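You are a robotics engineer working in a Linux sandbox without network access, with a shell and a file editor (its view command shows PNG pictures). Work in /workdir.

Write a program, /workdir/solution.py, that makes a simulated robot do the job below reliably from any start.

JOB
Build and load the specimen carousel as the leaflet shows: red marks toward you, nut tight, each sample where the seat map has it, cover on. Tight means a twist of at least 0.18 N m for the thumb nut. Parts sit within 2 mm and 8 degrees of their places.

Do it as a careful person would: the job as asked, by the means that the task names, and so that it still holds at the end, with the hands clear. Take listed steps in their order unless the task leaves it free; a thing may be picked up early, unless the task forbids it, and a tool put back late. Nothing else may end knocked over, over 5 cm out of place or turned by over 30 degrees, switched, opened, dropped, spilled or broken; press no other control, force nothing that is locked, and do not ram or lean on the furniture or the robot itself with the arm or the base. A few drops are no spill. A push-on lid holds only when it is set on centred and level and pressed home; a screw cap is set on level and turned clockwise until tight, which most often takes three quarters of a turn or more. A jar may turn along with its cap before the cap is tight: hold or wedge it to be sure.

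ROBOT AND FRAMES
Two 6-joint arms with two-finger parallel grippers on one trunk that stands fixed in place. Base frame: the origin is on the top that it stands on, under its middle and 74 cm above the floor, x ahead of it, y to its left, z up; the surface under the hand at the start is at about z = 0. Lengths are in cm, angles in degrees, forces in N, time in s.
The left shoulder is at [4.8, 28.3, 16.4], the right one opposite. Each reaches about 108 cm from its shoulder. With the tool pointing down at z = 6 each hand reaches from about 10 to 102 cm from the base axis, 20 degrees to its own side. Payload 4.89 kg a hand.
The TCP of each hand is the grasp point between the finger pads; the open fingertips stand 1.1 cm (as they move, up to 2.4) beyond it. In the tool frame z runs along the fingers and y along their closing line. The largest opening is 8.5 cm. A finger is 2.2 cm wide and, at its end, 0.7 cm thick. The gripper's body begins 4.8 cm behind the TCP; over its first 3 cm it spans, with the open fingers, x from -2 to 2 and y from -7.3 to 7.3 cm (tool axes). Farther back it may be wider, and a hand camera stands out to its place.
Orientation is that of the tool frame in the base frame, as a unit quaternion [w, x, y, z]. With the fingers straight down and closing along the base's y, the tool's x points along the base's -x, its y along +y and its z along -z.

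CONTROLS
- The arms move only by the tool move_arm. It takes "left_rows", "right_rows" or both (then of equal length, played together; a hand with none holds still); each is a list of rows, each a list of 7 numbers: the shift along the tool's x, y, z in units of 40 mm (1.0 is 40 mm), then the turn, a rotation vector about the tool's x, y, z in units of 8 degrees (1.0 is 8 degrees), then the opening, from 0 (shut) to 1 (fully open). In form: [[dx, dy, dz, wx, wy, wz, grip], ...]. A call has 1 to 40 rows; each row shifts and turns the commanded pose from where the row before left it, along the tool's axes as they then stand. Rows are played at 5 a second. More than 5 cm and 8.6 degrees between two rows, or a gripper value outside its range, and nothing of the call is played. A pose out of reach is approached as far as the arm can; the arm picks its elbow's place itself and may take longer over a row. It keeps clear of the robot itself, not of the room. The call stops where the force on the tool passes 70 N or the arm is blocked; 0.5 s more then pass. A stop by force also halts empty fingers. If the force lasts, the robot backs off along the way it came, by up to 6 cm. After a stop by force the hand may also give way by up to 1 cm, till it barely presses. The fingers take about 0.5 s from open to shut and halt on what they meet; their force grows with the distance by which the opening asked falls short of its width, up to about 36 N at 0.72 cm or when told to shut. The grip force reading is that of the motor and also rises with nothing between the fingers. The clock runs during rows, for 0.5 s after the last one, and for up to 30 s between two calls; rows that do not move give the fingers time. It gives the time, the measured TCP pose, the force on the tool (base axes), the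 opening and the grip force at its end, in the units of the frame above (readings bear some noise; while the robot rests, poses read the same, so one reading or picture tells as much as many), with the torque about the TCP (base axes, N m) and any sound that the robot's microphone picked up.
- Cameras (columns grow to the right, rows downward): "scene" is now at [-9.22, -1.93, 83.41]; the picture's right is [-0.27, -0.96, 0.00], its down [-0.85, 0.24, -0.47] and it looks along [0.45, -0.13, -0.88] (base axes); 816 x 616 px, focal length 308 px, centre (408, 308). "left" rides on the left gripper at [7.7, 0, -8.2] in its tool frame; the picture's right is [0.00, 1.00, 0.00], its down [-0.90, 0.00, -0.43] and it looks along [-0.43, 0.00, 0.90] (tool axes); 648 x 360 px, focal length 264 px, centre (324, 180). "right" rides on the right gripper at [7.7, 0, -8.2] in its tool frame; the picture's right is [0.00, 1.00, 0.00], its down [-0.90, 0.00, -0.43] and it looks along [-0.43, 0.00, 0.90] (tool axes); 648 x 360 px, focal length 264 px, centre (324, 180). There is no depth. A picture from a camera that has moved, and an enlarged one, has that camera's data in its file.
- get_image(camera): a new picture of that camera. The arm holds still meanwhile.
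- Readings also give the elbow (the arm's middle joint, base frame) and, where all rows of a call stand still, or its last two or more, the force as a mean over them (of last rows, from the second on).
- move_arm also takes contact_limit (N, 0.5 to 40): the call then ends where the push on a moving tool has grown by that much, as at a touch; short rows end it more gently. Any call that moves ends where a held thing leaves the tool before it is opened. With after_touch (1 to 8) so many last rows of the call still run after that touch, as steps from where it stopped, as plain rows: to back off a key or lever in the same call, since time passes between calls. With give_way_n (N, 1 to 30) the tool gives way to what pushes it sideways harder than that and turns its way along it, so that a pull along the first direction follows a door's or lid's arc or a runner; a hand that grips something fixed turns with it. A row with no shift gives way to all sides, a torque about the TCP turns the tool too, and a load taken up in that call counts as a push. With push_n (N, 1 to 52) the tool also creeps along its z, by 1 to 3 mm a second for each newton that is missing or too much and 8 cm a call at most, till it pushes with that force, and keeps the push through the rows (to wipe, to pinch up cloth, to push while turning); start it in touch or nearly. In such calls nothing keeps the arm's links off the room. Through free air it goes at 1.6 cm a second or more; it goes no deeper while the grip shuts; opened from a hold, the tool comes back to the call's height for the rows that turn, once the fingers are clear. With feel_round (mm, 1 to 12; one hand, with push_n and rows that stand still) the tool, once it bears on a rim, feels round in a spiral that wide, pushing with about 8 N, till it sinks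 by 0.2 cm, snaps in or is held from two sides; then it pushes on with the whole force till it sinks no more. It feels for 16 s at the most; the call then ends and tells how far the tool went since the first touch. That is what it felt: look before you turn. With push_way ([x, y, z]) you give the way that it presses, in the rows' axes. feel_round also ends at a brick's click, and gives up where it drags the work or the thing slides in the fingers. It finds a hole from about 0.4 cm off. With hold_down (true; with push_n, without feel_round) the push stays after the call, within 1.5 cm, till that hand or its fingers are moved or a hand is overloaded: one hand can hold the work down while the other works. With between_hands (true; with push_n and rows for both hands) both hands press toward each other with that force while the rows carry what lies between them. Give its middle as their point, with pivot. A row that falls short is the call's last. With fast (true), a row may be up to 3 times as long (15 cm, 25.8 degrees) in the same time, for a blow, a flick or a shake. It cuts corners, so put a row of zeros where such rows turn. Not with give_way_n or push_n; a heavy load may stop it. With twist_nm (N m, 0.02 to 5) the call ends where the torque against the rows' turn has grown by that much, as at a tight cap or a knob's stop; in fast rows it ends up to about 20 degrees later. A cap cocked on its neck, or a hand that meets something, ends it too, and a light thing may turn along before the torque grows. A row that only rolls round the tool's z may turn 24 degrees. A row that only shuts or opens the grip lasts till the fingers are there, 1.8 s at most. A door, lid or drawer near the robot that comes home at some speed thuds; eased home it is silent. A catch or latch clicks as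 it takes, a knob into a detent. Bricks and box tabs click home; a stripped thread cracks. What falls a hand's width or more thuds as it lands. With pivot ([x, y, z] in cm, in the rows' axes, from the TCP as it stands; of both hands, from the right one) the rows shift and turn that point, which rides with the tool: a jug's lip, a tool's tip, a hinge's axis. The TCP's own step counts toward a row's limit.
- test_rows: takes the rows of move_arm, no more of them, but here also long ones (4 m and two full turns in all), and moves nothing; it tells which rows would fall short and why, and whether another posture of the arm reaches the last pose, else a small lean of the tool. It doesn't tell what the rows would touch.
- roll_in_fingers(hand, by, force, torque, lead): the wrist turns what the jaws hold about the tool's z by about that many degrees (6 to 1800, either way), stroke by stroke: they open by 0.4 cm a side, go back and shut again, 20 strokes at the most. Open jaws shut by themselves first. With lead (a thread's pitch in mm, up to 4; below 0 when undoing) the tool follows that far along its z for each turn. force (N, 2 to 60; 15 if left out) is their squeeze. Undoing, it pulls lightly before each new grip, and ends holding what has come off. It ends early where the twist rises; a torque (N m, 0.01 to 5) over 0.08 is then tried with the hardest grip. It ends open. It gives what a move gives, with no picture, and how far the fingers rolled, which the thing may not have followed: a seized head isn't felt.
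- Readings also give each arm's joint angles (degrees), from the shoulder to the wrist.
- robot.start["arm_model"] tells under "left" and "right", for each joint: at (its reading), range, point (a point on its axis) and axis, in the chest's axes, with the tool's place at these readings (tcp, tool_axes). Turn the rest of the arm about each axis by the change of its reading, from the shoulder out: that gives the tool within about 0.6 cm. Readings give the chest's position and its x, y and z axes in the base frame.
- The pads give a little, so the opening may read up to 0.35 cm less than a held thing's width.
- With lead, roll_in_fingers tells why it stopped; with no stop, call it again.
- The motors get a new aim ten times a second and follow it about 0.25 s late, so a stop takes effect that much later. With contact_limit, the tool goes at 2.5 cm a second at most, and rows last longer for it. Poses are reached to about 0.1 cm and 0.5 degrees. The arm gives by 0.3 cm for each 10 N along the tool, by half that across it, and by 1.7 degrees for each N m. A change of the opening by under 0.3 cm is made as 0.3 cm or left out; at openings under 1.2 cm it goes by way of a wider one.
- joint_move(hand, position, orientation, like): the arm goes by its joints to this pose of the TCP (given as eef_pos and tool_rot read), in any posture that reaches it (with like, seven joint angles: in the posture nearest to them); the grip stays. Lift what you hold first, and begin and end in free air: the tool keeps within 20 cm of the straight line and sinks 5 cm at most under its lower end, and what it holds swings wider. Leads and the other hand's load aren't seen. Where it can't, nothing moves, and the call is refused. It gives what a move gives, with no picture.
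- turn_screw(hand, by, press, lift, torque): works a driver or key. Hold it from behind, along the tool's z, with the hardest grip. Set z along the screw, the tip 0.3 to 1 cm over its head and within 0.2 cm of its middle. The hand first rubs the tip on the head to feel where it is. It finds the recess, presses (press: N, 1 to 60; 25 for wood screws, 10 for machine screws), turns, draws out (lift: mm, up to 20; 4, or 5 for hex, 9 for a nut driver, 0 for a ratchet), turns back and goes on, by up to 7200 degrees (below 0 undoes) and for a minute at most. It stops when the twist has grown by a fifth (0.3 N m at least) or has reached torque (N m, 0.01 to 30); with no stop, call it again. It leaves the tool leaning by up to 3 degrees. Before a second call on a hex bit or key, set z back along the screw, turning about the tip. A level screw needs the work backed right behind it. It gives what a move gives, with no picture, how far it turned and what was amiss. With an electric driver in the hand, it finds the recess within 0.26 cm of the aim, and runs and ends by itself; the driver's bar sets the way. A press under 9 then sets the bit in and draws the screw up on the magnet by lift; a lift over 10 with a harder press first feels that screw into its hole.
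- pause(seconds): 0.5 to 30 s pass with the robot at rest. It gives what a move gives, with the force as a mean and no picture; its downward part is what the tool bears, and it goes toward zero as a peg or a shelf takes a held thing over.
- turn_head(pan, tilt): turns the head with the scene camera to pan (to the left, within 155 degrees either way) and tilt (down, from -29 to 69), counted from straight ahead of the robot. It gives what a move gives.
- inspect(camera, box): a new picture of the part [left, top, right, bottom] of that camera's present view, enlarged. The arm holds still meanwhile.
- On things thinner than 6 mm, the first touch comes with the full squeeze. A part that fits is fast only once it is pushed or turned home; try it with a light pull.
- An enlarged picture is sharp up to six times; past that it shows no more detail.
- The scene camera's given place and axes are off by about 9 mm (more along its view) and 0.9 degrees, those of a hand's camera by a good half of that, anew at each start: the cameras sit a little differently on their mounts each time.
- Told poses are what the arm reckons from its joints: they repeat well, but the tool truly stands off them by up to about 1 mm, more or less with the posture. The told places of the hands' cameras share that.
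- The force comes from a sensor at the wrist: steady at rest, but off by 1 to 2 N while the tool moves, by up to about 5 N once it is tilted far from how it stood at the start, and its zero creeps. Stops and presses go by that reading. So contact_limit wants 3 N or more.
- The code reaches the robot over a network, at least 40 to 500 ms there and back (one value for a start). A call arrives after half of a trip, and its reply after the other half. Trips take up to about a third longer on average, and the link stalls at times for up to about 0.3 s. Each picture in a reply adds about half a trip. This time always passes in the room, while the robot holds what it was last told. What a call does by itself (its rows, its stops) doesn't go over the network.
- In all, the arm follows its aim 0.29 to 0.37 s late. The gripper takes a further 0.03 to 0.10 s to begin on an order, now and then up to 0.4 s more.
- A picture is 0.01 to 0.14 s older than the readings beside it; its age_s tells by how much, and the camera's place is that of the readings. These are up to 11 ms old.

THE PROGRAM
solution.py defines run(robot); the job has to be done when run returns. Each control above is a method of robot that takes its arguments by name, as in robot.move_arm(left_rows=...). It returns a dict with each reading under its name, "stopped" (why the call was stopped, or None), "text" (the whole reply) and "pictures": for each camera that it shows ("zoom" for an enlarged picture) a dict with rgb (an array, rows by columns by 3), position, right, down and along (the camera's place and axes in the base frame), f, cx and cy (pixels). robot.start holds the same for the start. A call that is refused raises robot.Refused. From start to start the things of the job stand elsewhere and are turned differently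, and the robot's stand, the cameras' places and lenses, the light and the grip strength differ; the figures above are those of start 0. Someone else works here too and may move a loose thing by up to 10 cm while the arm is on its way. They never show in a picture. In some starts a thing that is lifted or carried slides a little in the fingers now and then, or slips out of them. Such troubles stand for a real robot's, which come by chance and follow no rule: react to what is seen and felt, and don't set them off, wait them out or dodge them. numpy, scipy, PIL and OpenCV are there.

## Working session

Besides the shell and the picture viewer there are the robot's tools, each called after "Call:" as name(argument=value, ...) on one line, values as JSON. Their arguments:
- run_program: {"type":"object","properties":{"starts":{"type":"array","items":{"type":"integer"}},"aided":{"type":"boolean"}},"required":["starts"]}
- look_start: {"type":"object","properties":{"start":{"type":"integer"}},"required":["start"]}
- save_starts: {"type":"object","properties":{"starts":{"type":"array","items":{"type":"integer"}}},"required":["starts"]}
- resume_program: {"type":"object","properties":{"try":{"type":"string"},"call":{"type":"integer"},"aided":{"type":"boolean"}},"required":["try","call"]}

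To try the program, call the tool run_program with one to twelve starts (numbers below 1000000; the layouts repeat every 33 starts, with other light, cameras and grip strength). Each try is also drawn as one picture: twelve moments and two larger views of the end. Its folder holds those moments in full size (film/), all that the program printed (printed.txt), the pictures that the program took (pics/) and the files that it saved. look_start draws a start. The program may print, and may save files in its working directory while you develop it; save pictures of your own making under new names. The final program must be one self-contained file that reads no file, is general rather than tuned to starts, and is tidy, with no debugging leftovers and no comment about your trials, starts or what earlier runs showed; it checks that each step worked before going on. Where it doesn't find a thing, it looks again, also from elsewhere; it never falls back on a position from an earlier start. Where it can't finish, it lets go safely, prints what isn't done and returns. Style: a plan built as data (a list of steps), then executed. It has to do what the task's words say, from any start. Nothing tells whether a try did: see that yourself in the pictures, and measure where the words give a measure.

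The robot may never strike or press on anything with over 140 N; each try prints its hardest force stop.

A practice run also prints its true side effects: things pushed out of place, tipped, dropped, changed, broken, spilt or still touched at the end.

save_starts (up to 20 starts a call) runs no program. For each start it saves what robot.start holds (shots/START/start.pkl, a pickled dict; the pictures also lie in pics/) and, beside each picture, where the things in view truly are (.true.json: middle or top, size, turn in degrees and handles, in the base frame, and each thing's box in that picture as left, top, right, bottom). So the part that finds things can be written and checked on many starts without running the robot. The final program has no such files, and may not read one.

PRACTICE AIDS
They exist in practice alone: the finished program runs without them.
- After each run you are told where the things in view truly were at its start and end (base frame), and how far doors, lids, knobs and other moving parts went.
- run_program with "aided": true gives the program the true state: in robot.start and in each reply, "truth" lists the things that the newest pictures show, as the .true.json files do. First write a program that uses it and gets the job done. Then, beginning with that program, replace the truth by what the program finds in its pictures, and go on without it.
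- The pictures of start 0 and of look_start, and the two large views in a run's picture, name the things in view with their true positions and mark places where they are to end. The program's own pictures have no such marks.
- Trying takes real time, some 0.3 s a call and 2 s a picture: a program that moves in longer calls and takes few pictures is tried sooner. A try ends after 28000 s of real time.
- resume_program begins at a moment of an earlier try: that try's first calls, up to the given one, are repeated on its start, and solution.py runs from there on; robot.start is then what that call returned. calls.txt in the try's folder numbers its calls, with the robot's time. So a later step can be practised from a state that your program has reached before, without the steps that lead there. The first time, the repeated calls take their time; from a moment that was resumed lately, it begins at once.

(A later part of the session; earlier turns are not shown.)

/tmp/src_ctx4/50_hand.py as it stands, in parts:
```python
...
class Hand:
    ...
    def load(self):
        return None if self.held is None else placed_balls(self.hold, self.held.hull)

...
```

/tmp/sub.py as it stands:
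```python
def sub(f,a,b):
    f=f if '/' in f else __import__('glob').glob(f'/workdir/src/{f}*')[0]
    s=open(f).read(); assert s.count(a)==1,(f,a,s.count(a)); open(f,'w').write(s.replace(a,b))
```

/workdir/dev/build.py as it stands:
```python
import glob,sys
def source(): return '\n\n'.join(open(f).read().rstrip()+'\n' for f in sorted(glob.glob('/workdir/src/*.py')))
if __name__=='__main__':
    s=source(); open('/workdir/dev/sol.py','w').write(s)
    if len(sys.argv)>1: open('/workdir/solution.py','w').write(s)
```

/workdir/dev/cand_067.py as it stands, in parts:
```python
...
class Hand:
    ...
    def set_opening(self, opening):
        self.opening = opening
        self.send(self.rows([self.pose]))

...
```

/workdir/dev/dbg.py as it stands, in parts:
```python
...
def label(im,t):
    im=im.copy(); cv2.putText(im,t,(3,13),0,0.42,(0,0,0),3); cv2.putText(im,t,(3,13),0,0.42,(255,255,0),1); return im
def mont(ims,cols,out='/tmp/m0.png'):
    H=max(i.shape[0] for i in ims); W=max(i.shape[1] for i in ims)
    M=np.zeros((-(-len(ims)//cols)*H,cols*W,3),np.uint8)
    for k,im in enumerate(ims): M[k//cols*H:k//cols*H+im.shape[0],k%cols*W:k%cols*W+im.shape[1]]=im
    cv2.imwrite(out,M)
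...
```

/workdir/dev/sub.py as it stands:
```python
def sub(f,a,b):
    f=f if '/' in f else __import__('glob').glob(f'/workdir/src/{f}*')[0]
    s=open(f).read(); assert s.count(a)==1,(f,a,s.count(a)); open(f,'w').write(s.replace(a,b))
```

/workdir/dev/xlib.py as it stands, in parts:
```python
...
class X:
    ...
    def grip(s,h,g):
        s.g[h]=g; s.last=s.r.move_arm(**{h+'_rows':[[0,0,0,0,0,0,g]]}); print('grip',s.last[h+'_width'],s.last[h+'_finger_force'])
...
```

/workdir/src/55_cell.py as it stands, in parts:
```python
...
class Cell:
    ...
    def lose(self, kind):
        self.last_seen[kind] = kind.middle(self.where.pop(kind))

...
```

```bash
cd /workdir && export OMP_NUM_THREADS=1; sed -n 5,30p runs/071_start109/log.txt | cut -c1-170; grep -n "def savev" -A8 dev/aid.py | cut -c1-200; grep -n "def loadv" -A8 dev/aid.py | cut -c1-200; cat > /tmp/p3.py <<'E'
import sys; sys.path.insert(0,'/workdir/dev')
import glob,pickle,os
last=None
for f in sorted(glob.glob('/workdir/runs/071_start109/v*.pkl'),key=lambda f:int(os.path.basename(f)[1:].split('_')[0])):
    d=pickle.load(open(f,'rb')); e=d.get('extra') or {}
    T=e.get('truth'); T=(T.get('things') if isinstance(T,dict) else T) or ()
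    for t in T:
        if 'cup' in t['name']:
            c=tuple(round(x,1) for x in t['centre'])
            print(os.path.basename(f),round(e['t']),c,'' if c==last else 'NEW'); last=c
E
python3 /tmp/p3.py | head -30
```

```text
[192] ## Done: loosen jammed samples
[192] MOVE beam current cup left [ 22.4 -14.7   1. ] tilt 0 pitch 0 cost 0.0 -> rack
[203] examine v034_ebeamcurrent d [-0.04  0.02 -0.  ] r [ 0.  0. -0.] ag 0.87 tilt 0 beam:0.4 grap:2.7
[211] ## Setback: the fingers shut to 0.0 cm on the beam current cup
[215] MOVE sulphur left [ 32.7 -11.5   1. ] tilt 0 pitch 0 cost 0.0 -> rack
[225] examine v035_esulphur d [-0.05  0.07 -0.  ] r [0.  0.  0.4] ag 0.86 tilt 0 sulp:0.4 alum:5.5
[239] hold v036_hsulphur tool-frame d [-0.05  0.    0.08] r [ 0.9 -0.4 -1.5] ag 0.86 w 1.88
[239] measure v037_mrack d [-0.1   0.08 -0.12] r [0.  0.  0.2] ag 0.83
[244] lower 0.04 xy [-0.03  0.03] F [0.  0.2 1.1]
[247] measure v038_msulphur d [-0.07 -0.01  0.07] r [0.  0.5 0.5] ag 0.82
[247] MOVE graphite left [20.  -0.5  0.9] tilt 41 pitch 24 cost 2.0 -> rack
[251] examine v039_egraphite d [-0.06  0.02  0.  ] r [ 0.2 -0.2 -0. ] ag 0.81 tilt 41 grap:0.9 slee:2.6
[264] hold v040_hgraphite tool-frame d [-0.03  0.06  0.09] r [-1.1 -0.4  0. ] ag 0.85 w 1.85
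[264] measure v041_mrack d [-0.02  0.16  0.  ] r [ 0.  -0.   0.2] ag 0.70
[270] lower 0.39 xy [-0.  0.] F [0.7 2.1 1.8]
[271] PRESS 15 {} [ 0.   -0.01 -0.51] [1.  1.8 2. ]
[274] measure v042_mgraphite d [ 0.01 -0.1  -0.04] r [ 0.1 -0.   0. ] ag 0.84
[274] MOVE azurite left [ 28.4 -14.4   1. ] tilt 0 pitch 0 cost 0.0 -> rack
[282] examine v043_eazurite d [-0.04  0.03 -0.  ] r [ 0.  -0.   1.8] ag 0.86 tilt 0 azur:0.4 fluo:6.1
[295] hold v044_hazurite tool-frame d [-0.03 -0.08  0.13] r [ 1.1 -0.8  0.6] ag 0.83 w 1.88
[295] measure v045_mrack d [-0.04  0.1  -0.03] r [0.  0.  0.5] ag 0.88
[301] lower -0.06 xy [-0.02  0.03] F [-2.1  1.   6.6]
[305] measure v046_mazurite d [ 0.08  0.04 -0.06] r [ 0.  -0.7 -1.4] ag 0.85
[305] ## Done: clear the stand
[305] MOVE shuttle left [ 14.6 -18.1   2.8] tilt 0 pitch 0 cost 0.0 -> stand
[310] examine v047_eshuttle d [-0.03 -0.02 -0.  ] r [-0.  -0.   0.3] ag 0.80 tilt 0 
16:def savev(view,name,items=(),extra=None):
17-    im=view.rgb.astype(np.uint8)[...,::-1].copy(); cv2.imwrite(name+'.png',im)
18-    pickle.dump(dict(cast=view.cast,told=view.told,mount=view.mount,f=view.f,centre=view.centre,convex=[(b.normals,b.offsets,b.ball) for b in view.blockers],balls=view.balls,extra=extra),open(name+
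19-    if items:
20-        for shape,pose in items:
21-            P,T=view.visible_edges(shape,pose)
22-            for u in view.project(P): cv2.circle(im,tuple(int(round(a*16)) for a in u),12,(0,255,0),-1,cv2.LINE_AA,4)
23-        cv2.imwrite(name+'_o.png',im)
24-class _Old(pickle.Unpickler):
27:def loadv(name):
28-    name=name[:-4] if name[-4:] in('.png','.pkl') else name
29-    d=_Old(open(name+'.pkl','rb')).load()
30-    v=View(dict(rgb=cv2.imread(name+'.png')[...,::-1].copy(),right=d['told'][:3,0],down=d['told'][:3,1],along=d['told'][:3,2],position=d['told'][:3,3],f=d['f'],cx=d['centre'][0]+.5,cy=d['centre'][1
31-    v.mount=d['mount']; v.cast=d.get('cast',np.ones(3))
32-    if 'convex' in d: v.blockers=[Convex(*b) for b in d['convex']]; v.balls=d['balls']
33-    else: v.blockers=[Convex(p[:,:3],p[:,3],np.array([0,0,0,15.])).placed(pose,.05) for sh,pose in d['blockers'] for p in sh.planes]
34-    v.extra=d['extra']; return v
35-def show(p): return f"{p[:3,3]} yaw {yaw_of(p):.1f} tilt {tilt_of(p):.1f}"
v001_w.pkl 58 (22.4, -14.7, 1.0) NEW
v002_w.pkl 58 (22.4, -14.7, 1.0) 
v003_w.pkl 58 (22.4, -14.7, 1.0) 
v004_w.pkl 58 (22.4, -14.7, 1.0) 
v005_w.pkl 58 (22.4, -14.7, 1.0) 
v006_z.pkl 58 (22.4, -14.7, 1.0) 
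v007_z.pkl 58 (22.4, -14.7, 1.0) 
v008_z.pkl 58 (22.4, -14.7, 1.0) 
v009_z.pkl 58 (22.4, -14.7, 1.0) 
v010_z.pkl 58 (22.4, -14.7, 1.0) 
v011_z.pkl 58 (22.4, -14.7, 1.0) 
v012_z.pkl 58 (22.4, -14.7, 1.0) 
v013_w.pkl 94 (22.4, -14.7, 1.0) 
v014_z.pkl 94 (22.4, -14.7, 1.0) 
v015_z.pkl 94 (22.4, -14.7, 1.0) 
v016_z.pkl 94 (22.4, -14.7, 1.0) 
v017_z.pkl 94 (22.4, -14.7, 1.0) 
v018_z.pkl 94 (22.4, -14.7, 1.0) 
v019_w.pkl 115 (22.4, -14.7, 1.0) 
v020_z.pkl 115 (22.4, -14.7, 1.0) 
v021_z.pkl 115 (22.4, -14.7, 1.0) 
v022_w.pkl 126 (22.4, -14.7, 1.0) 
v023_w.pkl 129 (22.4, -14.7, 1.0) 
v024_w.pkl 134 (22.4, -14.7, 1.0) 
v025_w.pkl 139 (22.4, -14.7, 1.0) 
v026_z.pkl 139 (22.4, -14.7, 1.0) 
v027_z.pkl 139 (22.4, -14.7, 1.0) 
v028_w.pkl 157 (22.4, -14.7, 1.0) 
v029_w.pkl 170 (22.4, -14.7, 1.0) 
v030_w.pkl 180 (22.4, -14.7, 1.0) Traceback (most recent call last):
  File "/tmp/p3.py", line 10, in <module>
    print(os.path.basename(f),round(e['t']),c,'' if c==last else 'NEW'); last=c
    ~~~~~^^^^^^^^^^^^^^^^^^^^^^^^^^^^^^^^^^^^^^^^^^^^^^^^^^^^^^^^^^^^^^
BrokenPipeError: [Errno 32] Broken pipe
```

```bash
cd /workdir && export OMP_NUM_THREADS=1; python3 /tmp/p3.py > /tmp/o3.txt; grep NEW /tmp/o3.txt; wc -l /tmp/o3.txt; sed -n 33,44p /tmp/o3.txt; tail -4 /tmp/o3.txt; cat > /tmp/p4.py <<'E'
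import sys; sys.path.insert(0,'/workdir/dev')
from dbg import *
fs=[glob.glob(f'/workdir/runs/071_start109/v{n:03d}_*.png')[0] for n in (34,43,47,49,53,57)]
fs+=sorted(glob.glob('/workdir/runs/071_start109/v06*_w.png'))[:3]
mont([label(cv2.resize(cv2.imread(f),(432,240),interpolation=cv2.INTER_AREA),os.path.basename(f)) for f in fs],3)
E
python3 /tmp/p4.py
```

```text
v001_w.pkl 58 (22.4, -14.7, 1.0) NEW
v035_esulphur.pkl 225 (19.9, -22.1, -1.9) NEW
v036_hsulphur.pkl 239 (19.9, -20.8, -1.9) NEW
v037_mrack.pkl 239 (19.9, -20.8, -2.1) NEW
v038_msulphur.pkl 247 (19.8, -20.1, -1.9) NEW
v039_egraphite.pkl 251 (19.8, -19.7, -1.9) NEW
v040_hgraphite.pkl 264 (19.9, -18.4, -1.9) NEW
v042_mgraphite.pkl 274 (19.9, -17.6, -2.1) NEW
v043_eazurite.pkl 282 (20.0, -16.8, -2.1) NEW
v044_hazurite.pkl 295 (20.2, -15.6, -2.1) NEW
v045_mrack.pkl 295 (20.2, -15.5, -2.1) NEW
v046_mazurite.pkl 305 (20.3, -14.7, -2.1) NEW
v047_eshuttle.pkl 310 (20.4, -14.2, -1.9) NEW
v048_hshuttle.pkl 325 (20.7, -12.8, -2.1) NEW
v050_mshuttle.pkl 335 (21.0, -11.9, -1.9) NEW
v051_esleeve.pkl 339 (21.1, -11.5, -2.1) NEW
v052_hsleeve.pkl 353 (21.4, -10.3, -2.1) NEW
v053_mshuttle.pkl 353 (21.5, -10.2, -1.9) NEW
v054_msleeve.pkl 365 (21.8, -9.3, -1.9) NEW
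v055_eturret.pkl 369 (22.0, -8.9, -1.9) NEW
v056_hturret.pkl 381 (22.4, -7.9, -2.1) NEW
v057_mshuttle.pkl 381 (22.4, -7.8, -1.9) NEW
v058_mturret.pkl 394 (22.9, -6.8, -1.9) NEW
v059_ethumbnut.pkl 398 (23.1, -6.4, -1.9) NEW
v060_hthumbnut.pkl 411 (23.7, -5.3, -2.1) NEW
v061_mturret.pkl 411 (23.7, -5.3, -1.9) NEW
v062_mthumbnut.pkl 585 (35.3, 6.0, -2.1) NEW
v063_ebeamcurrent.pkl 589 (35.6, 6.1, -2.1) NEW
v067_z.pkl 607 (37.2, 6.9, -2.1) NEW
v079_z.pkl 689 (44.5, 9.0, -2.1) NEW
v080_z.pkl 689 (44.7, 9.0, -2.1) NEW
v083_z.pkl 705 (45.9, 9.2, -1.9) NEW
v088_z.pkl 755 (50.5, 9.3, -2.1) NEW
v090_z.pkl 763 (51.3, 9.3, -1.9) NEW
v102_z.pkl 868 (60.6, 7.0, -1.9) NEW
v103_z.pkl 868 (60.8, 6.9, -1.9) NEW
v105_z.pkl 878 (61.5, 6.6, -2.1) NEW
v127_z.pkl 1035 (65.7, 9.4, -2.1) NEW
v128_z.pkl 1035 (65.7, 9.6, -2.1) NEW
v129_z.pkl 1035 (65.7, 9.7, -1.9) NEW
v130_z.pkl 1035 (65.7, 9.9, -2.1) NEW
v136_z.pkl 1078 (65.0, 11.9, -2.1) NEW
v137_z.pkl 1078 (64.9, 12.0, -1.9) NEW
v140_z.pkl 1099 (64.3, 12.9, -1.9) NEW
v155_z.pkl 1213 (58.2, 15.1, -2.1) NEW
v156_z.pkl 1213 (58.0, 15.1, -2.1) NEW
v158_ebeamcurrent.pkl 1228 (57.4, 15.0, -2.1) NEW
v159_ebeamcurrent.pkl 1242 (56.6, 14.7, -2.1) NEW
v160_ebeamcurrent.pkl 1248 (56.2, 14.5, -1.9) NEW
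v164_z.pkl 1279 (54.7, 13.4, -2.1) NEW
v169_z.pkl 1317 (53.4, 11.6, -2.1) NEW
v171_z.pkl 1326 (53.2, 11.1, -1.9) NEW
v185_z.pkl 1463 (55.2, 3.7, -2.1) NEW
v186_z.pkl 1463 (55.3, 3.6, -1.9) NEW
v187_z.pkl 1463 (55.5, 3.5, -1.9) NEW
v188_z.pkl 1463 (55.6, 3.4, -2.1) NEW
v189_z.pkl 1463 (55.7, 3.3, -1.9) NEW
v193_z.pkl 1498 (57.0, 2.7, -2.1) NEW
v200_z.pkl 1565 (61.0, 2.5, -1.9) NEW
v203_z.pkl 1583 (62.0, 2.8, -2.1) NEW
v205_z.pkl 1591 (62.4, 3.0, -1.9) NEW
v206_z.pkl 1591 (62.5, 3.1, -1.9) NEW
v208_z.pkl 1602 (62.9, 3.4, -2.1) NEW
v212_z.pkl 1626 (64.0, 4.3, -1.9) NEW
v216_ebeamcurrent.pkl 1654 (65.0, 5.6, -2.1) NEW
v219_z.pkl 1667 (65.3, 6.3, -1.9) NEW
v224_z.pkl 1709 (65.8, 8.8, -2.1) NEW
v226_z.pkl 1719 (65.7, 9.4, -1.9) NEW
v230_z.pkl 1743 (65.4, 10.8, -2.1) NEW
v232_z.pkl 1752 (65.2, 11.4, -2.1) NEW
v234_z.pkl 1759 (65.1, 11.7, -2.1) NEW
v235_z.pkl 1759 (65.0, 11.8, -1.9) NEW
v241_z.pkl 1797 (63.8, 13.5, -1.9) NEW
v244_ebeamcurrent.pkl 1825 (62.4, 14.5, -2.1) NEW
v246_z.pkl 1831 (62.1, 14.7, -1.9) NEW
v247_z.pkl 1831 (61.9, 14.7, -2.1) NEW
v248_z.pkl 1831 (61.8, 14.8, -2.1) NEW
v249_z.pkl 1831 (61.6, 14.8, -1.9) NEW
v250_z.pkl 1831 (61.4, 14.9, -2.1) NEW
v261_z.pkl 1909 (57.5, 15.0, -2.1) NEW
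v262_z.pkl 1909 (57.4, 15.0, -2.1) NEW
v263_z.pkl 1909 (57.2, 14.9, -1.9) NEW
v264_z.pkl 1909 (57.1, 14.9, -1.9) NEW
v265_z.pkl 1909 (56.9, 14.8, -1.9) NEW
v266_z.pkl 1909 (56.7, 14.8, -2.1) NEW
v267_z.pkl 1909 (56.6, 14.7, -2.1) NEW
v272_z.pkl 1957 (55.0, 13.7, -1.9) NEW
v279_z.pkl 2023 (53.0, 10.3, -2.1) NEW
v280_z.pkl 2023 (52.9, 10.2, -1.9) NEW
v283_z.pkl 2041 (52.8, 9.3, -1.9) NEW
v284_z.pkl 2041 (52.8, 9.1, -1.9) NEW
v285_z.pkl 2041 (52.8, 9.0, -2.1) NEW
v287_z.pkl 2052 (52.8, 8.6, -2.1) NEW
v288_z.pkl 2052 (52.8, 8.5, -2.1) NEW
v291_z.pkl 2066 (52.8, 7.8, -1.9) NEW
v294_z.pkl 2077 (53.0, 7.2, -2.1) NEW
v295_z.pkl 2077 (53.0, 7.0, -2.1) NEW
v298_z.pkl 2101 (53.5, 5.8, -2.1) NEW
v299_z.pkl 2101 (53.5, 5.7, -1.9) NEW
v300_z.pkl 2101 (53.6, 5.6, -2.1) NEW
v311_ebeamcurrent.pkl 2225 (59.4, 2.3, -2.1) NEW
v315_z.pkl 2241 (60.5, 2.4, -1.9) NEW
v318_z.pkl 2273 (62.2, 3.0, -2.1) NEW
v323_z.pkl 2324 (64.5, 5.0, -1.9) NEW
v326_z.pkl 2336 (64.9, 5.6, -1.9) NEW
v338_z.pkl 2406 (65.6, 9.7, -2.1) NEW
v340_z.pkl 2413 (65.6, 10.0, -2.1) NEW
v346_z.pkl 2444 (65.0, 11.8, -2.1) NEW
v348_z.pkl 2453 (64.7, 12.2, -1.9) NEW
v352_z.pkl 2477 (63.8, 13.3, -1.9) NEW
v354_z.pkl 2484 (63.5, 13.6, -1.9) NEW
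v355_z.pkl 2484 (63.3, 13.7, -2.1) NEW
v361_ebeamcurrent.pkl 2557 (59.6, 15.2, -2.1) NEW
v363_z.pkl 2567 (58.9, 15.3, -2.1) NEW
v365_z.pkl 2575 (58.4, 15.2, -2.1) NEW
v369_z.pkl 2598 (57.1, 14.9, -1.9) NEW
v370_z.pkl 2598 (56.9, 14.9, -1.9) NEW
v372_z.pkl 2617 (56.0, 14.5, -1.9) NEW
v373_z.pkl 2617 (55.9, 14.4, -1.9) NEW
v375_z.pkl 2630 (55.4, 14.1, -1.9) NEW
v380_z.pkl 2670 (53.7, 12.4, -2.1) NEW
v388_z.pkl 2724 (52.7, 9.3, -2.1) NEW
v390_z.pkl 2731 (52.6, 8.9, -1.9) NEW
v391_z.pkl 2731 (52.6, 8.8, -1.9) NEW
v394_z.pkl 2746 (52.7, 8.0, -1.9) NEW
v395_z.pkl 2746 (52.7, 7.9, -2.1) NEW
v396_z.pkl 2746 (52.7, 7.7, -2.1) NEW
v398_z.pkl 2759 (52.8, 7.3, -1.9) NEW
v399_z.pkl 2759 (52.8, 7.1, -1.9) NEW
v401_z.pkl 2771 (53.0, 6.6, -1.9) NEW
v402_z.pkl 2771 (53.1, 6.5, -1.9) NEW
v403_z.pkl 2771 (53.1, 6.3, -1.9) NEW
v405_z.pkl 2785 (53.3, 5.8, -2.1) NEW
v406_z.pkl 2785 (53.4, 5.6, -1.9) NEW
v408_z.pkl 2800 (53.8, 5.0, -2.1) NEW
v412_z.pkl 2820 (54.6, 4.1, -2.1) NEW
v414_z.pkl 2831 (55.0, 3.7, -1.9) NEW
v415_z.pkl 2831 (55.2, 3.6, -1.9) NEW
v426_z.pkl 2914 (59.7, 2.3, -1.9) NEW
v427_z.pkl 2914 (59.8, 2.3, -2.1) NEW
v428_ebeamcurrent.pkl 2924 (60.2, 2.4, -1.9) NEW
v430_z.pkl 2928 (60.5, 2.4, -2.1) NEW
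v431_z.pkl 2928 (60.7, 2.4, -1.9) NEW
v440_z.pkl 2992 (63.8, 4.3, -2.1) NEW
v444_z.pkl 3013 (64.6, 5.2, -2.1) NEW
v445_z.pkl 3013 (64.6, 5.4, -2.1) NEW
v447_z.pkl 3025 (64.9, 5.8, -2.1) NEW
v448_z.pkl 3025 (65.0, 6.0, -2.1) NEW
v453_z.pkl 3060 (65.5, 7.8, -2.1) NEW
v456_ebeamcurrent.pkl 3101 (65.4, 10.2, -2.1) NEW
v458_z.pkl 3108 (65.3, 10.7, -2.1) NEW
v459_z.pkl 3108 (65.3, 10.8, -1.9) NEW
v460_z.pkl 3108 (65.2, 11.0, -2.1) NEW
v461_z.pkl 3108 (65.2, 11.1, -1.9) NEW
v462_z.pkl 3108 (65.1, 11.3, -1.9) NEW
v463_z.pkl 3108 (65.1, 11.4, -2.1) NEW
v465_z.pkl 3132 (65.0, 12.4, -1.9) NEW
v467_z.pkl 3141 (66.3, 14.1, -2.0) NEW
v469_z.pkl 3152 (68.1, -10.1, -2.4) NEW
v471_z.pkl 3159 (66.4, -28.9, -2.4) NEW
v472_z.pkl 3159 (66.5, -35.3, -2.4) NEW
v473_z.pkl 3159 (66.5, -41.2, -2.4) NEW
v476_z.pkl 3179 (67.4, -61.4, -2.4) NEW
v477_z.pkl 3179 (67.7, -61.4, -2.4) NEW
v480_z.pkl 3193 (70.8, -61.4, -2.4) NEW
v482_z.pkl 3200 (72.9, -61.4, -2.4) NEW
v483_z.pkl 3200 (73.6, -61.4, -2.4) NEW
v484_z.pkl 3200 (74.4, -61.4, -2.4) NEW
v489_z.pkl 3247 (87.0, -61.4, -2.4) NEW
v490_z.pkl 3247 (87.6, -61.4, -2.4) NEW
v493_z.pkl 3266 (92.8, -61.4, -2.4) NEW
v498_ebeamcurrent.pkl 3328 (111.0, -61.4, -2.4) NEW
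v504_z.pkl 3361 (120.7, -61.4, -2.4) NEW
v505_z.pkl 3361 (121.5, -61.4, -2.4) NEW
v508_z.pkl 3396 (130.8, -61.4, -2.4) NEW
v510_z.pkl 3405 (133.2, -61.4, -2.4) NEW
v511_z.pkl 3405 (134.0, -61.4, -2.4) NEW
v514_z.pkl 3431 (134.1, -61.4, -2.4) NEW
v517_z.pkl 3447 (106.1, -61.5, -2.4) NEW
v520_z.pkl 3467 (55.5, -61.1, -2.4) NEW
v521_z.pkl 3467 (48.7, -60.9, -2.4) NEW
v523_z.pkl 3478 (29.7, -59.5, -2.4) NEW
v525_z.pkl 3485 (11.2, -59.4, -2.4) NEW
v528_z.pkl 3502 (-0.1, -60.6, -2.4) NEW
v529_z.pkl 3502 (0.1, -60.7, -2.4) NEW
v533_z.pkl 3530 (0.1, -61.7, -2.4) NEW
v537_z.pkl 3555 (-0.7, -62.0, -2.4) NEW
v539_z.pkl 3575 (-0.6, -62.0, -2.4) NEW
v541_z.pkl 3584 (-0.7, -62.0, -2.4) NEW
v548_z.pkl 3635 (-0.7, -61.9, -2.4) NEW
v551_z.pkl 3649 (-0.7, -62.0, -2.5) NEW
v558_z.pkl 3706 (-0.6, -61.9, -2.5) NEW
v563_z.pkl 3729 (-0.7, -61.9, -2.5) NEW
v571_z.pkl 3770 (-0.7, -62.1, -2.4) NEW
v577_z.pkl 3805 (-0.7, -62.1, -2.6) NEW
v583_z.pkl 3830 (-0.7, -61.7, -2.7) NEW
v590_z.pkl 3872 (-0.7, -61.6, -2.7) NEW
v591_z.pkl 3872 (-0.9, -61.6, -2.7) NEW
v592_z.pkl 3872 (-0.7, -61.4, -2.7) NEW
v593_z.pkl 3872 (-0.7, -61.0, -2.7) NEW
v594_z.pkl 3872 (-0.7, -60.7, -2.7) NEW
v595_z.pkl 3872 (-0.7, -60.3, -2.7) NEW
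v596_z.pkl 3872 (-0.7, -60.0, -2.7) NEW
v597_z.pkl 3872 (-0.8, -59.7, -2.7) NEW
v603_z.pkl 3945 (-0.9, -59.2, -2.7) NEW
v608_z.pkl 3968 (-0.9, -59.1, -2.7) NEW
v610_z.pkl 3992 (-0.9, -59.2, -2.7) NEW
v615_z.pkl 4058 (-0.9, -59.1, -2.7) NEW
v618_ebeamcurrent.pkl 4080 (-0.9, -59.2, -2.7) NEW
v649_z.pkl 4284 (-0.8, -59.2, -2.7) NEW
v655_z.pkl 4321 (-0.9, -59.2, -2.7) NEW
v658_z.pkl 4332 (-0.9, -59.1, -2.7) NEW
v663_z.pkl 4357 (-0.9, -59.2, -2.7) NEW
670 /tmp/o3.txt
v033_z.pkl 192 (22.4, -14.7, 1.0) 
v034_ebeamcurrent.pkl 203 (22.4, -14.7, 1.0) 
v035_esulphur.pkl 225 (19.9, -22.1, -1.9) NEW
v036_hsulphur.pkl 239 (19.9, -20.8, -1.9) NEW
v037_mrack.pkl 239 (19.9, -20.8, -2.1) NEW
v038_msulphur.pkl 247 (19.8, -20.1, -1.9) NEW
v039_egraphite.pkl 251 (19.8, -19.7, -1.9) NEW
v040_hgraphite.pkl 264 (19.9, -18.4, -1.9) NEW
v041_mrack.pkl 264 (19.9, -18.4, -1.9) 
v042_mgraphite.pkl 274 (19.9, -17.6, -2.1) NEW
v043_eazurite.pkl 282 (20.0, -16.8, -2.1) NEW
v044_hazurite.pkl 295 (20.2, -15.6, -2.1) NEW
v667_w.pkl 4379 (-0.9, -59.2, -2.7) 
v668_w.pkl 4392 (-0.9, -59.2, -2.7) 
v669_w.pkl 4399 (-0.9, -59.2, -2.7) 
v670_w.pkl 4404 (-0.9, -59.2, -2.7) 
```

View /tmp/m0.png

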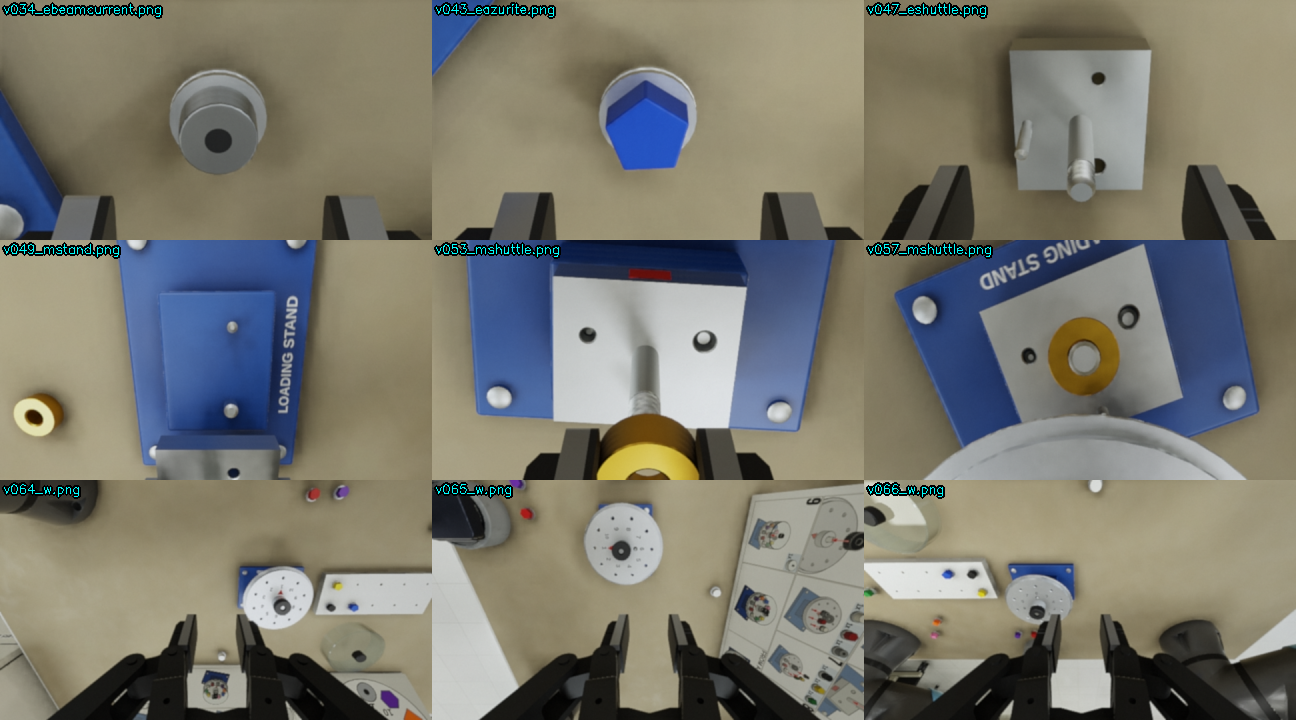

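```bash
cd /workdir && grep -n -A6 "def lose\|def missing" src/55_cell.py; grep -n "width [<>] 0.7" src/*.py; cd dev && python3 - <<'E'
from sub import sub
sub('85', '''    hand.set_opening(0)
    if abs(hand.width - grip.width) > grip.play:
''', '''    hand.set_opening(0)
    if hand.width < 0.7:
        cell.lose(kind)
    if abs(hand.width - grip.width) > grip.play:
''')
E
cd /workdir && grep -n "play\b.*=\|pinch(DISC_TOP" src/80_moves.py; python3 dev/build.py x && python3 dev/lint.py; cp solution.py dev/cand_072.py; diff dev/cand_067.py solution.py; python3 -c "import solution"; grep -n "open(\|pickle\|np.save\|imwrite\|np.load\|sys.path" solution.py
```

```text
22:    def missing(self):
23-        return [kind for kind in (RACK, *PARTS) if kind not in self.where]
24-
25:    def lose(self, kind):
26-        self.last_seen[kind] = kind.middle(self.where.pop(kind))
27-
28-    def doubt(self):
29-        """A random cost that grows with the setbacks in a step, so that no failed choice is made for ever."""
30-        return 0.4 * self.setbacks * self.dice.random()
31-
src/50_hand.py:67:        if self.held and self.width < 0.7:
src/85_skills.py:267:        if hand.width < 0.7:
src/85_skills.py:306:    if hand.width > 0.7:
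src/85_skills.py:334:        if hand.held and hand.width < 0.7:
19:    play: float = 0.35   # how far the width may turn out otherwise
313:        grip = pinch(DISC_TOP + 0.07, heading(way) - yaw_of(pose) + side + slant, 0, 1.4)
unused ['run']
attr never read set()
match_pattern {'score'}
undefined set()
2410 lines; longest 120 ; >120: 0
[]
1817a1818,1822
> def seat_of(cell, kind):
>     onto = FITS[kind].onto
>     return cell.where[onto] @ inverse(onto.seat) @ kind.seat
> 
> 
1820,1821c1825
<     onto = FITS[kind].onto
<     seat = cell.where[onto] @ inverse(onto.seat) @ kind.seat
---
>     onto, seat = FITS[kind].onto, seat_of(cell, kind)
2043c2047
< NUT_PITCH, NUT_TORQUE = 1.25, 0.25
---
> NUT_PITCH, NUT_TORQUE, MOST_TURN = 1.25, 0.25, 6
2078a2083,2084
>     if hand.width < 0.7:
>         cell.lose(kind)
2173c2179
<             and is_near(kind, spun_like(pose, seat, kind.period), seat, 1, 7.5))
---
>             and is_near(kind, spun_like(pose, seat, kind.period), seat, 1, MOST_TURN))
2337c2343,2344
<     spots = {kind: Place(cell.where[kind], 0.0, TURRET) for kind in SAMPLES}
---
>     spots = {kind: Place(spun_like(seat_of(cell, kind), cell.where[kind], kind.period), 0.0, TURRET)
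>              for kind in SAMPLES}
```

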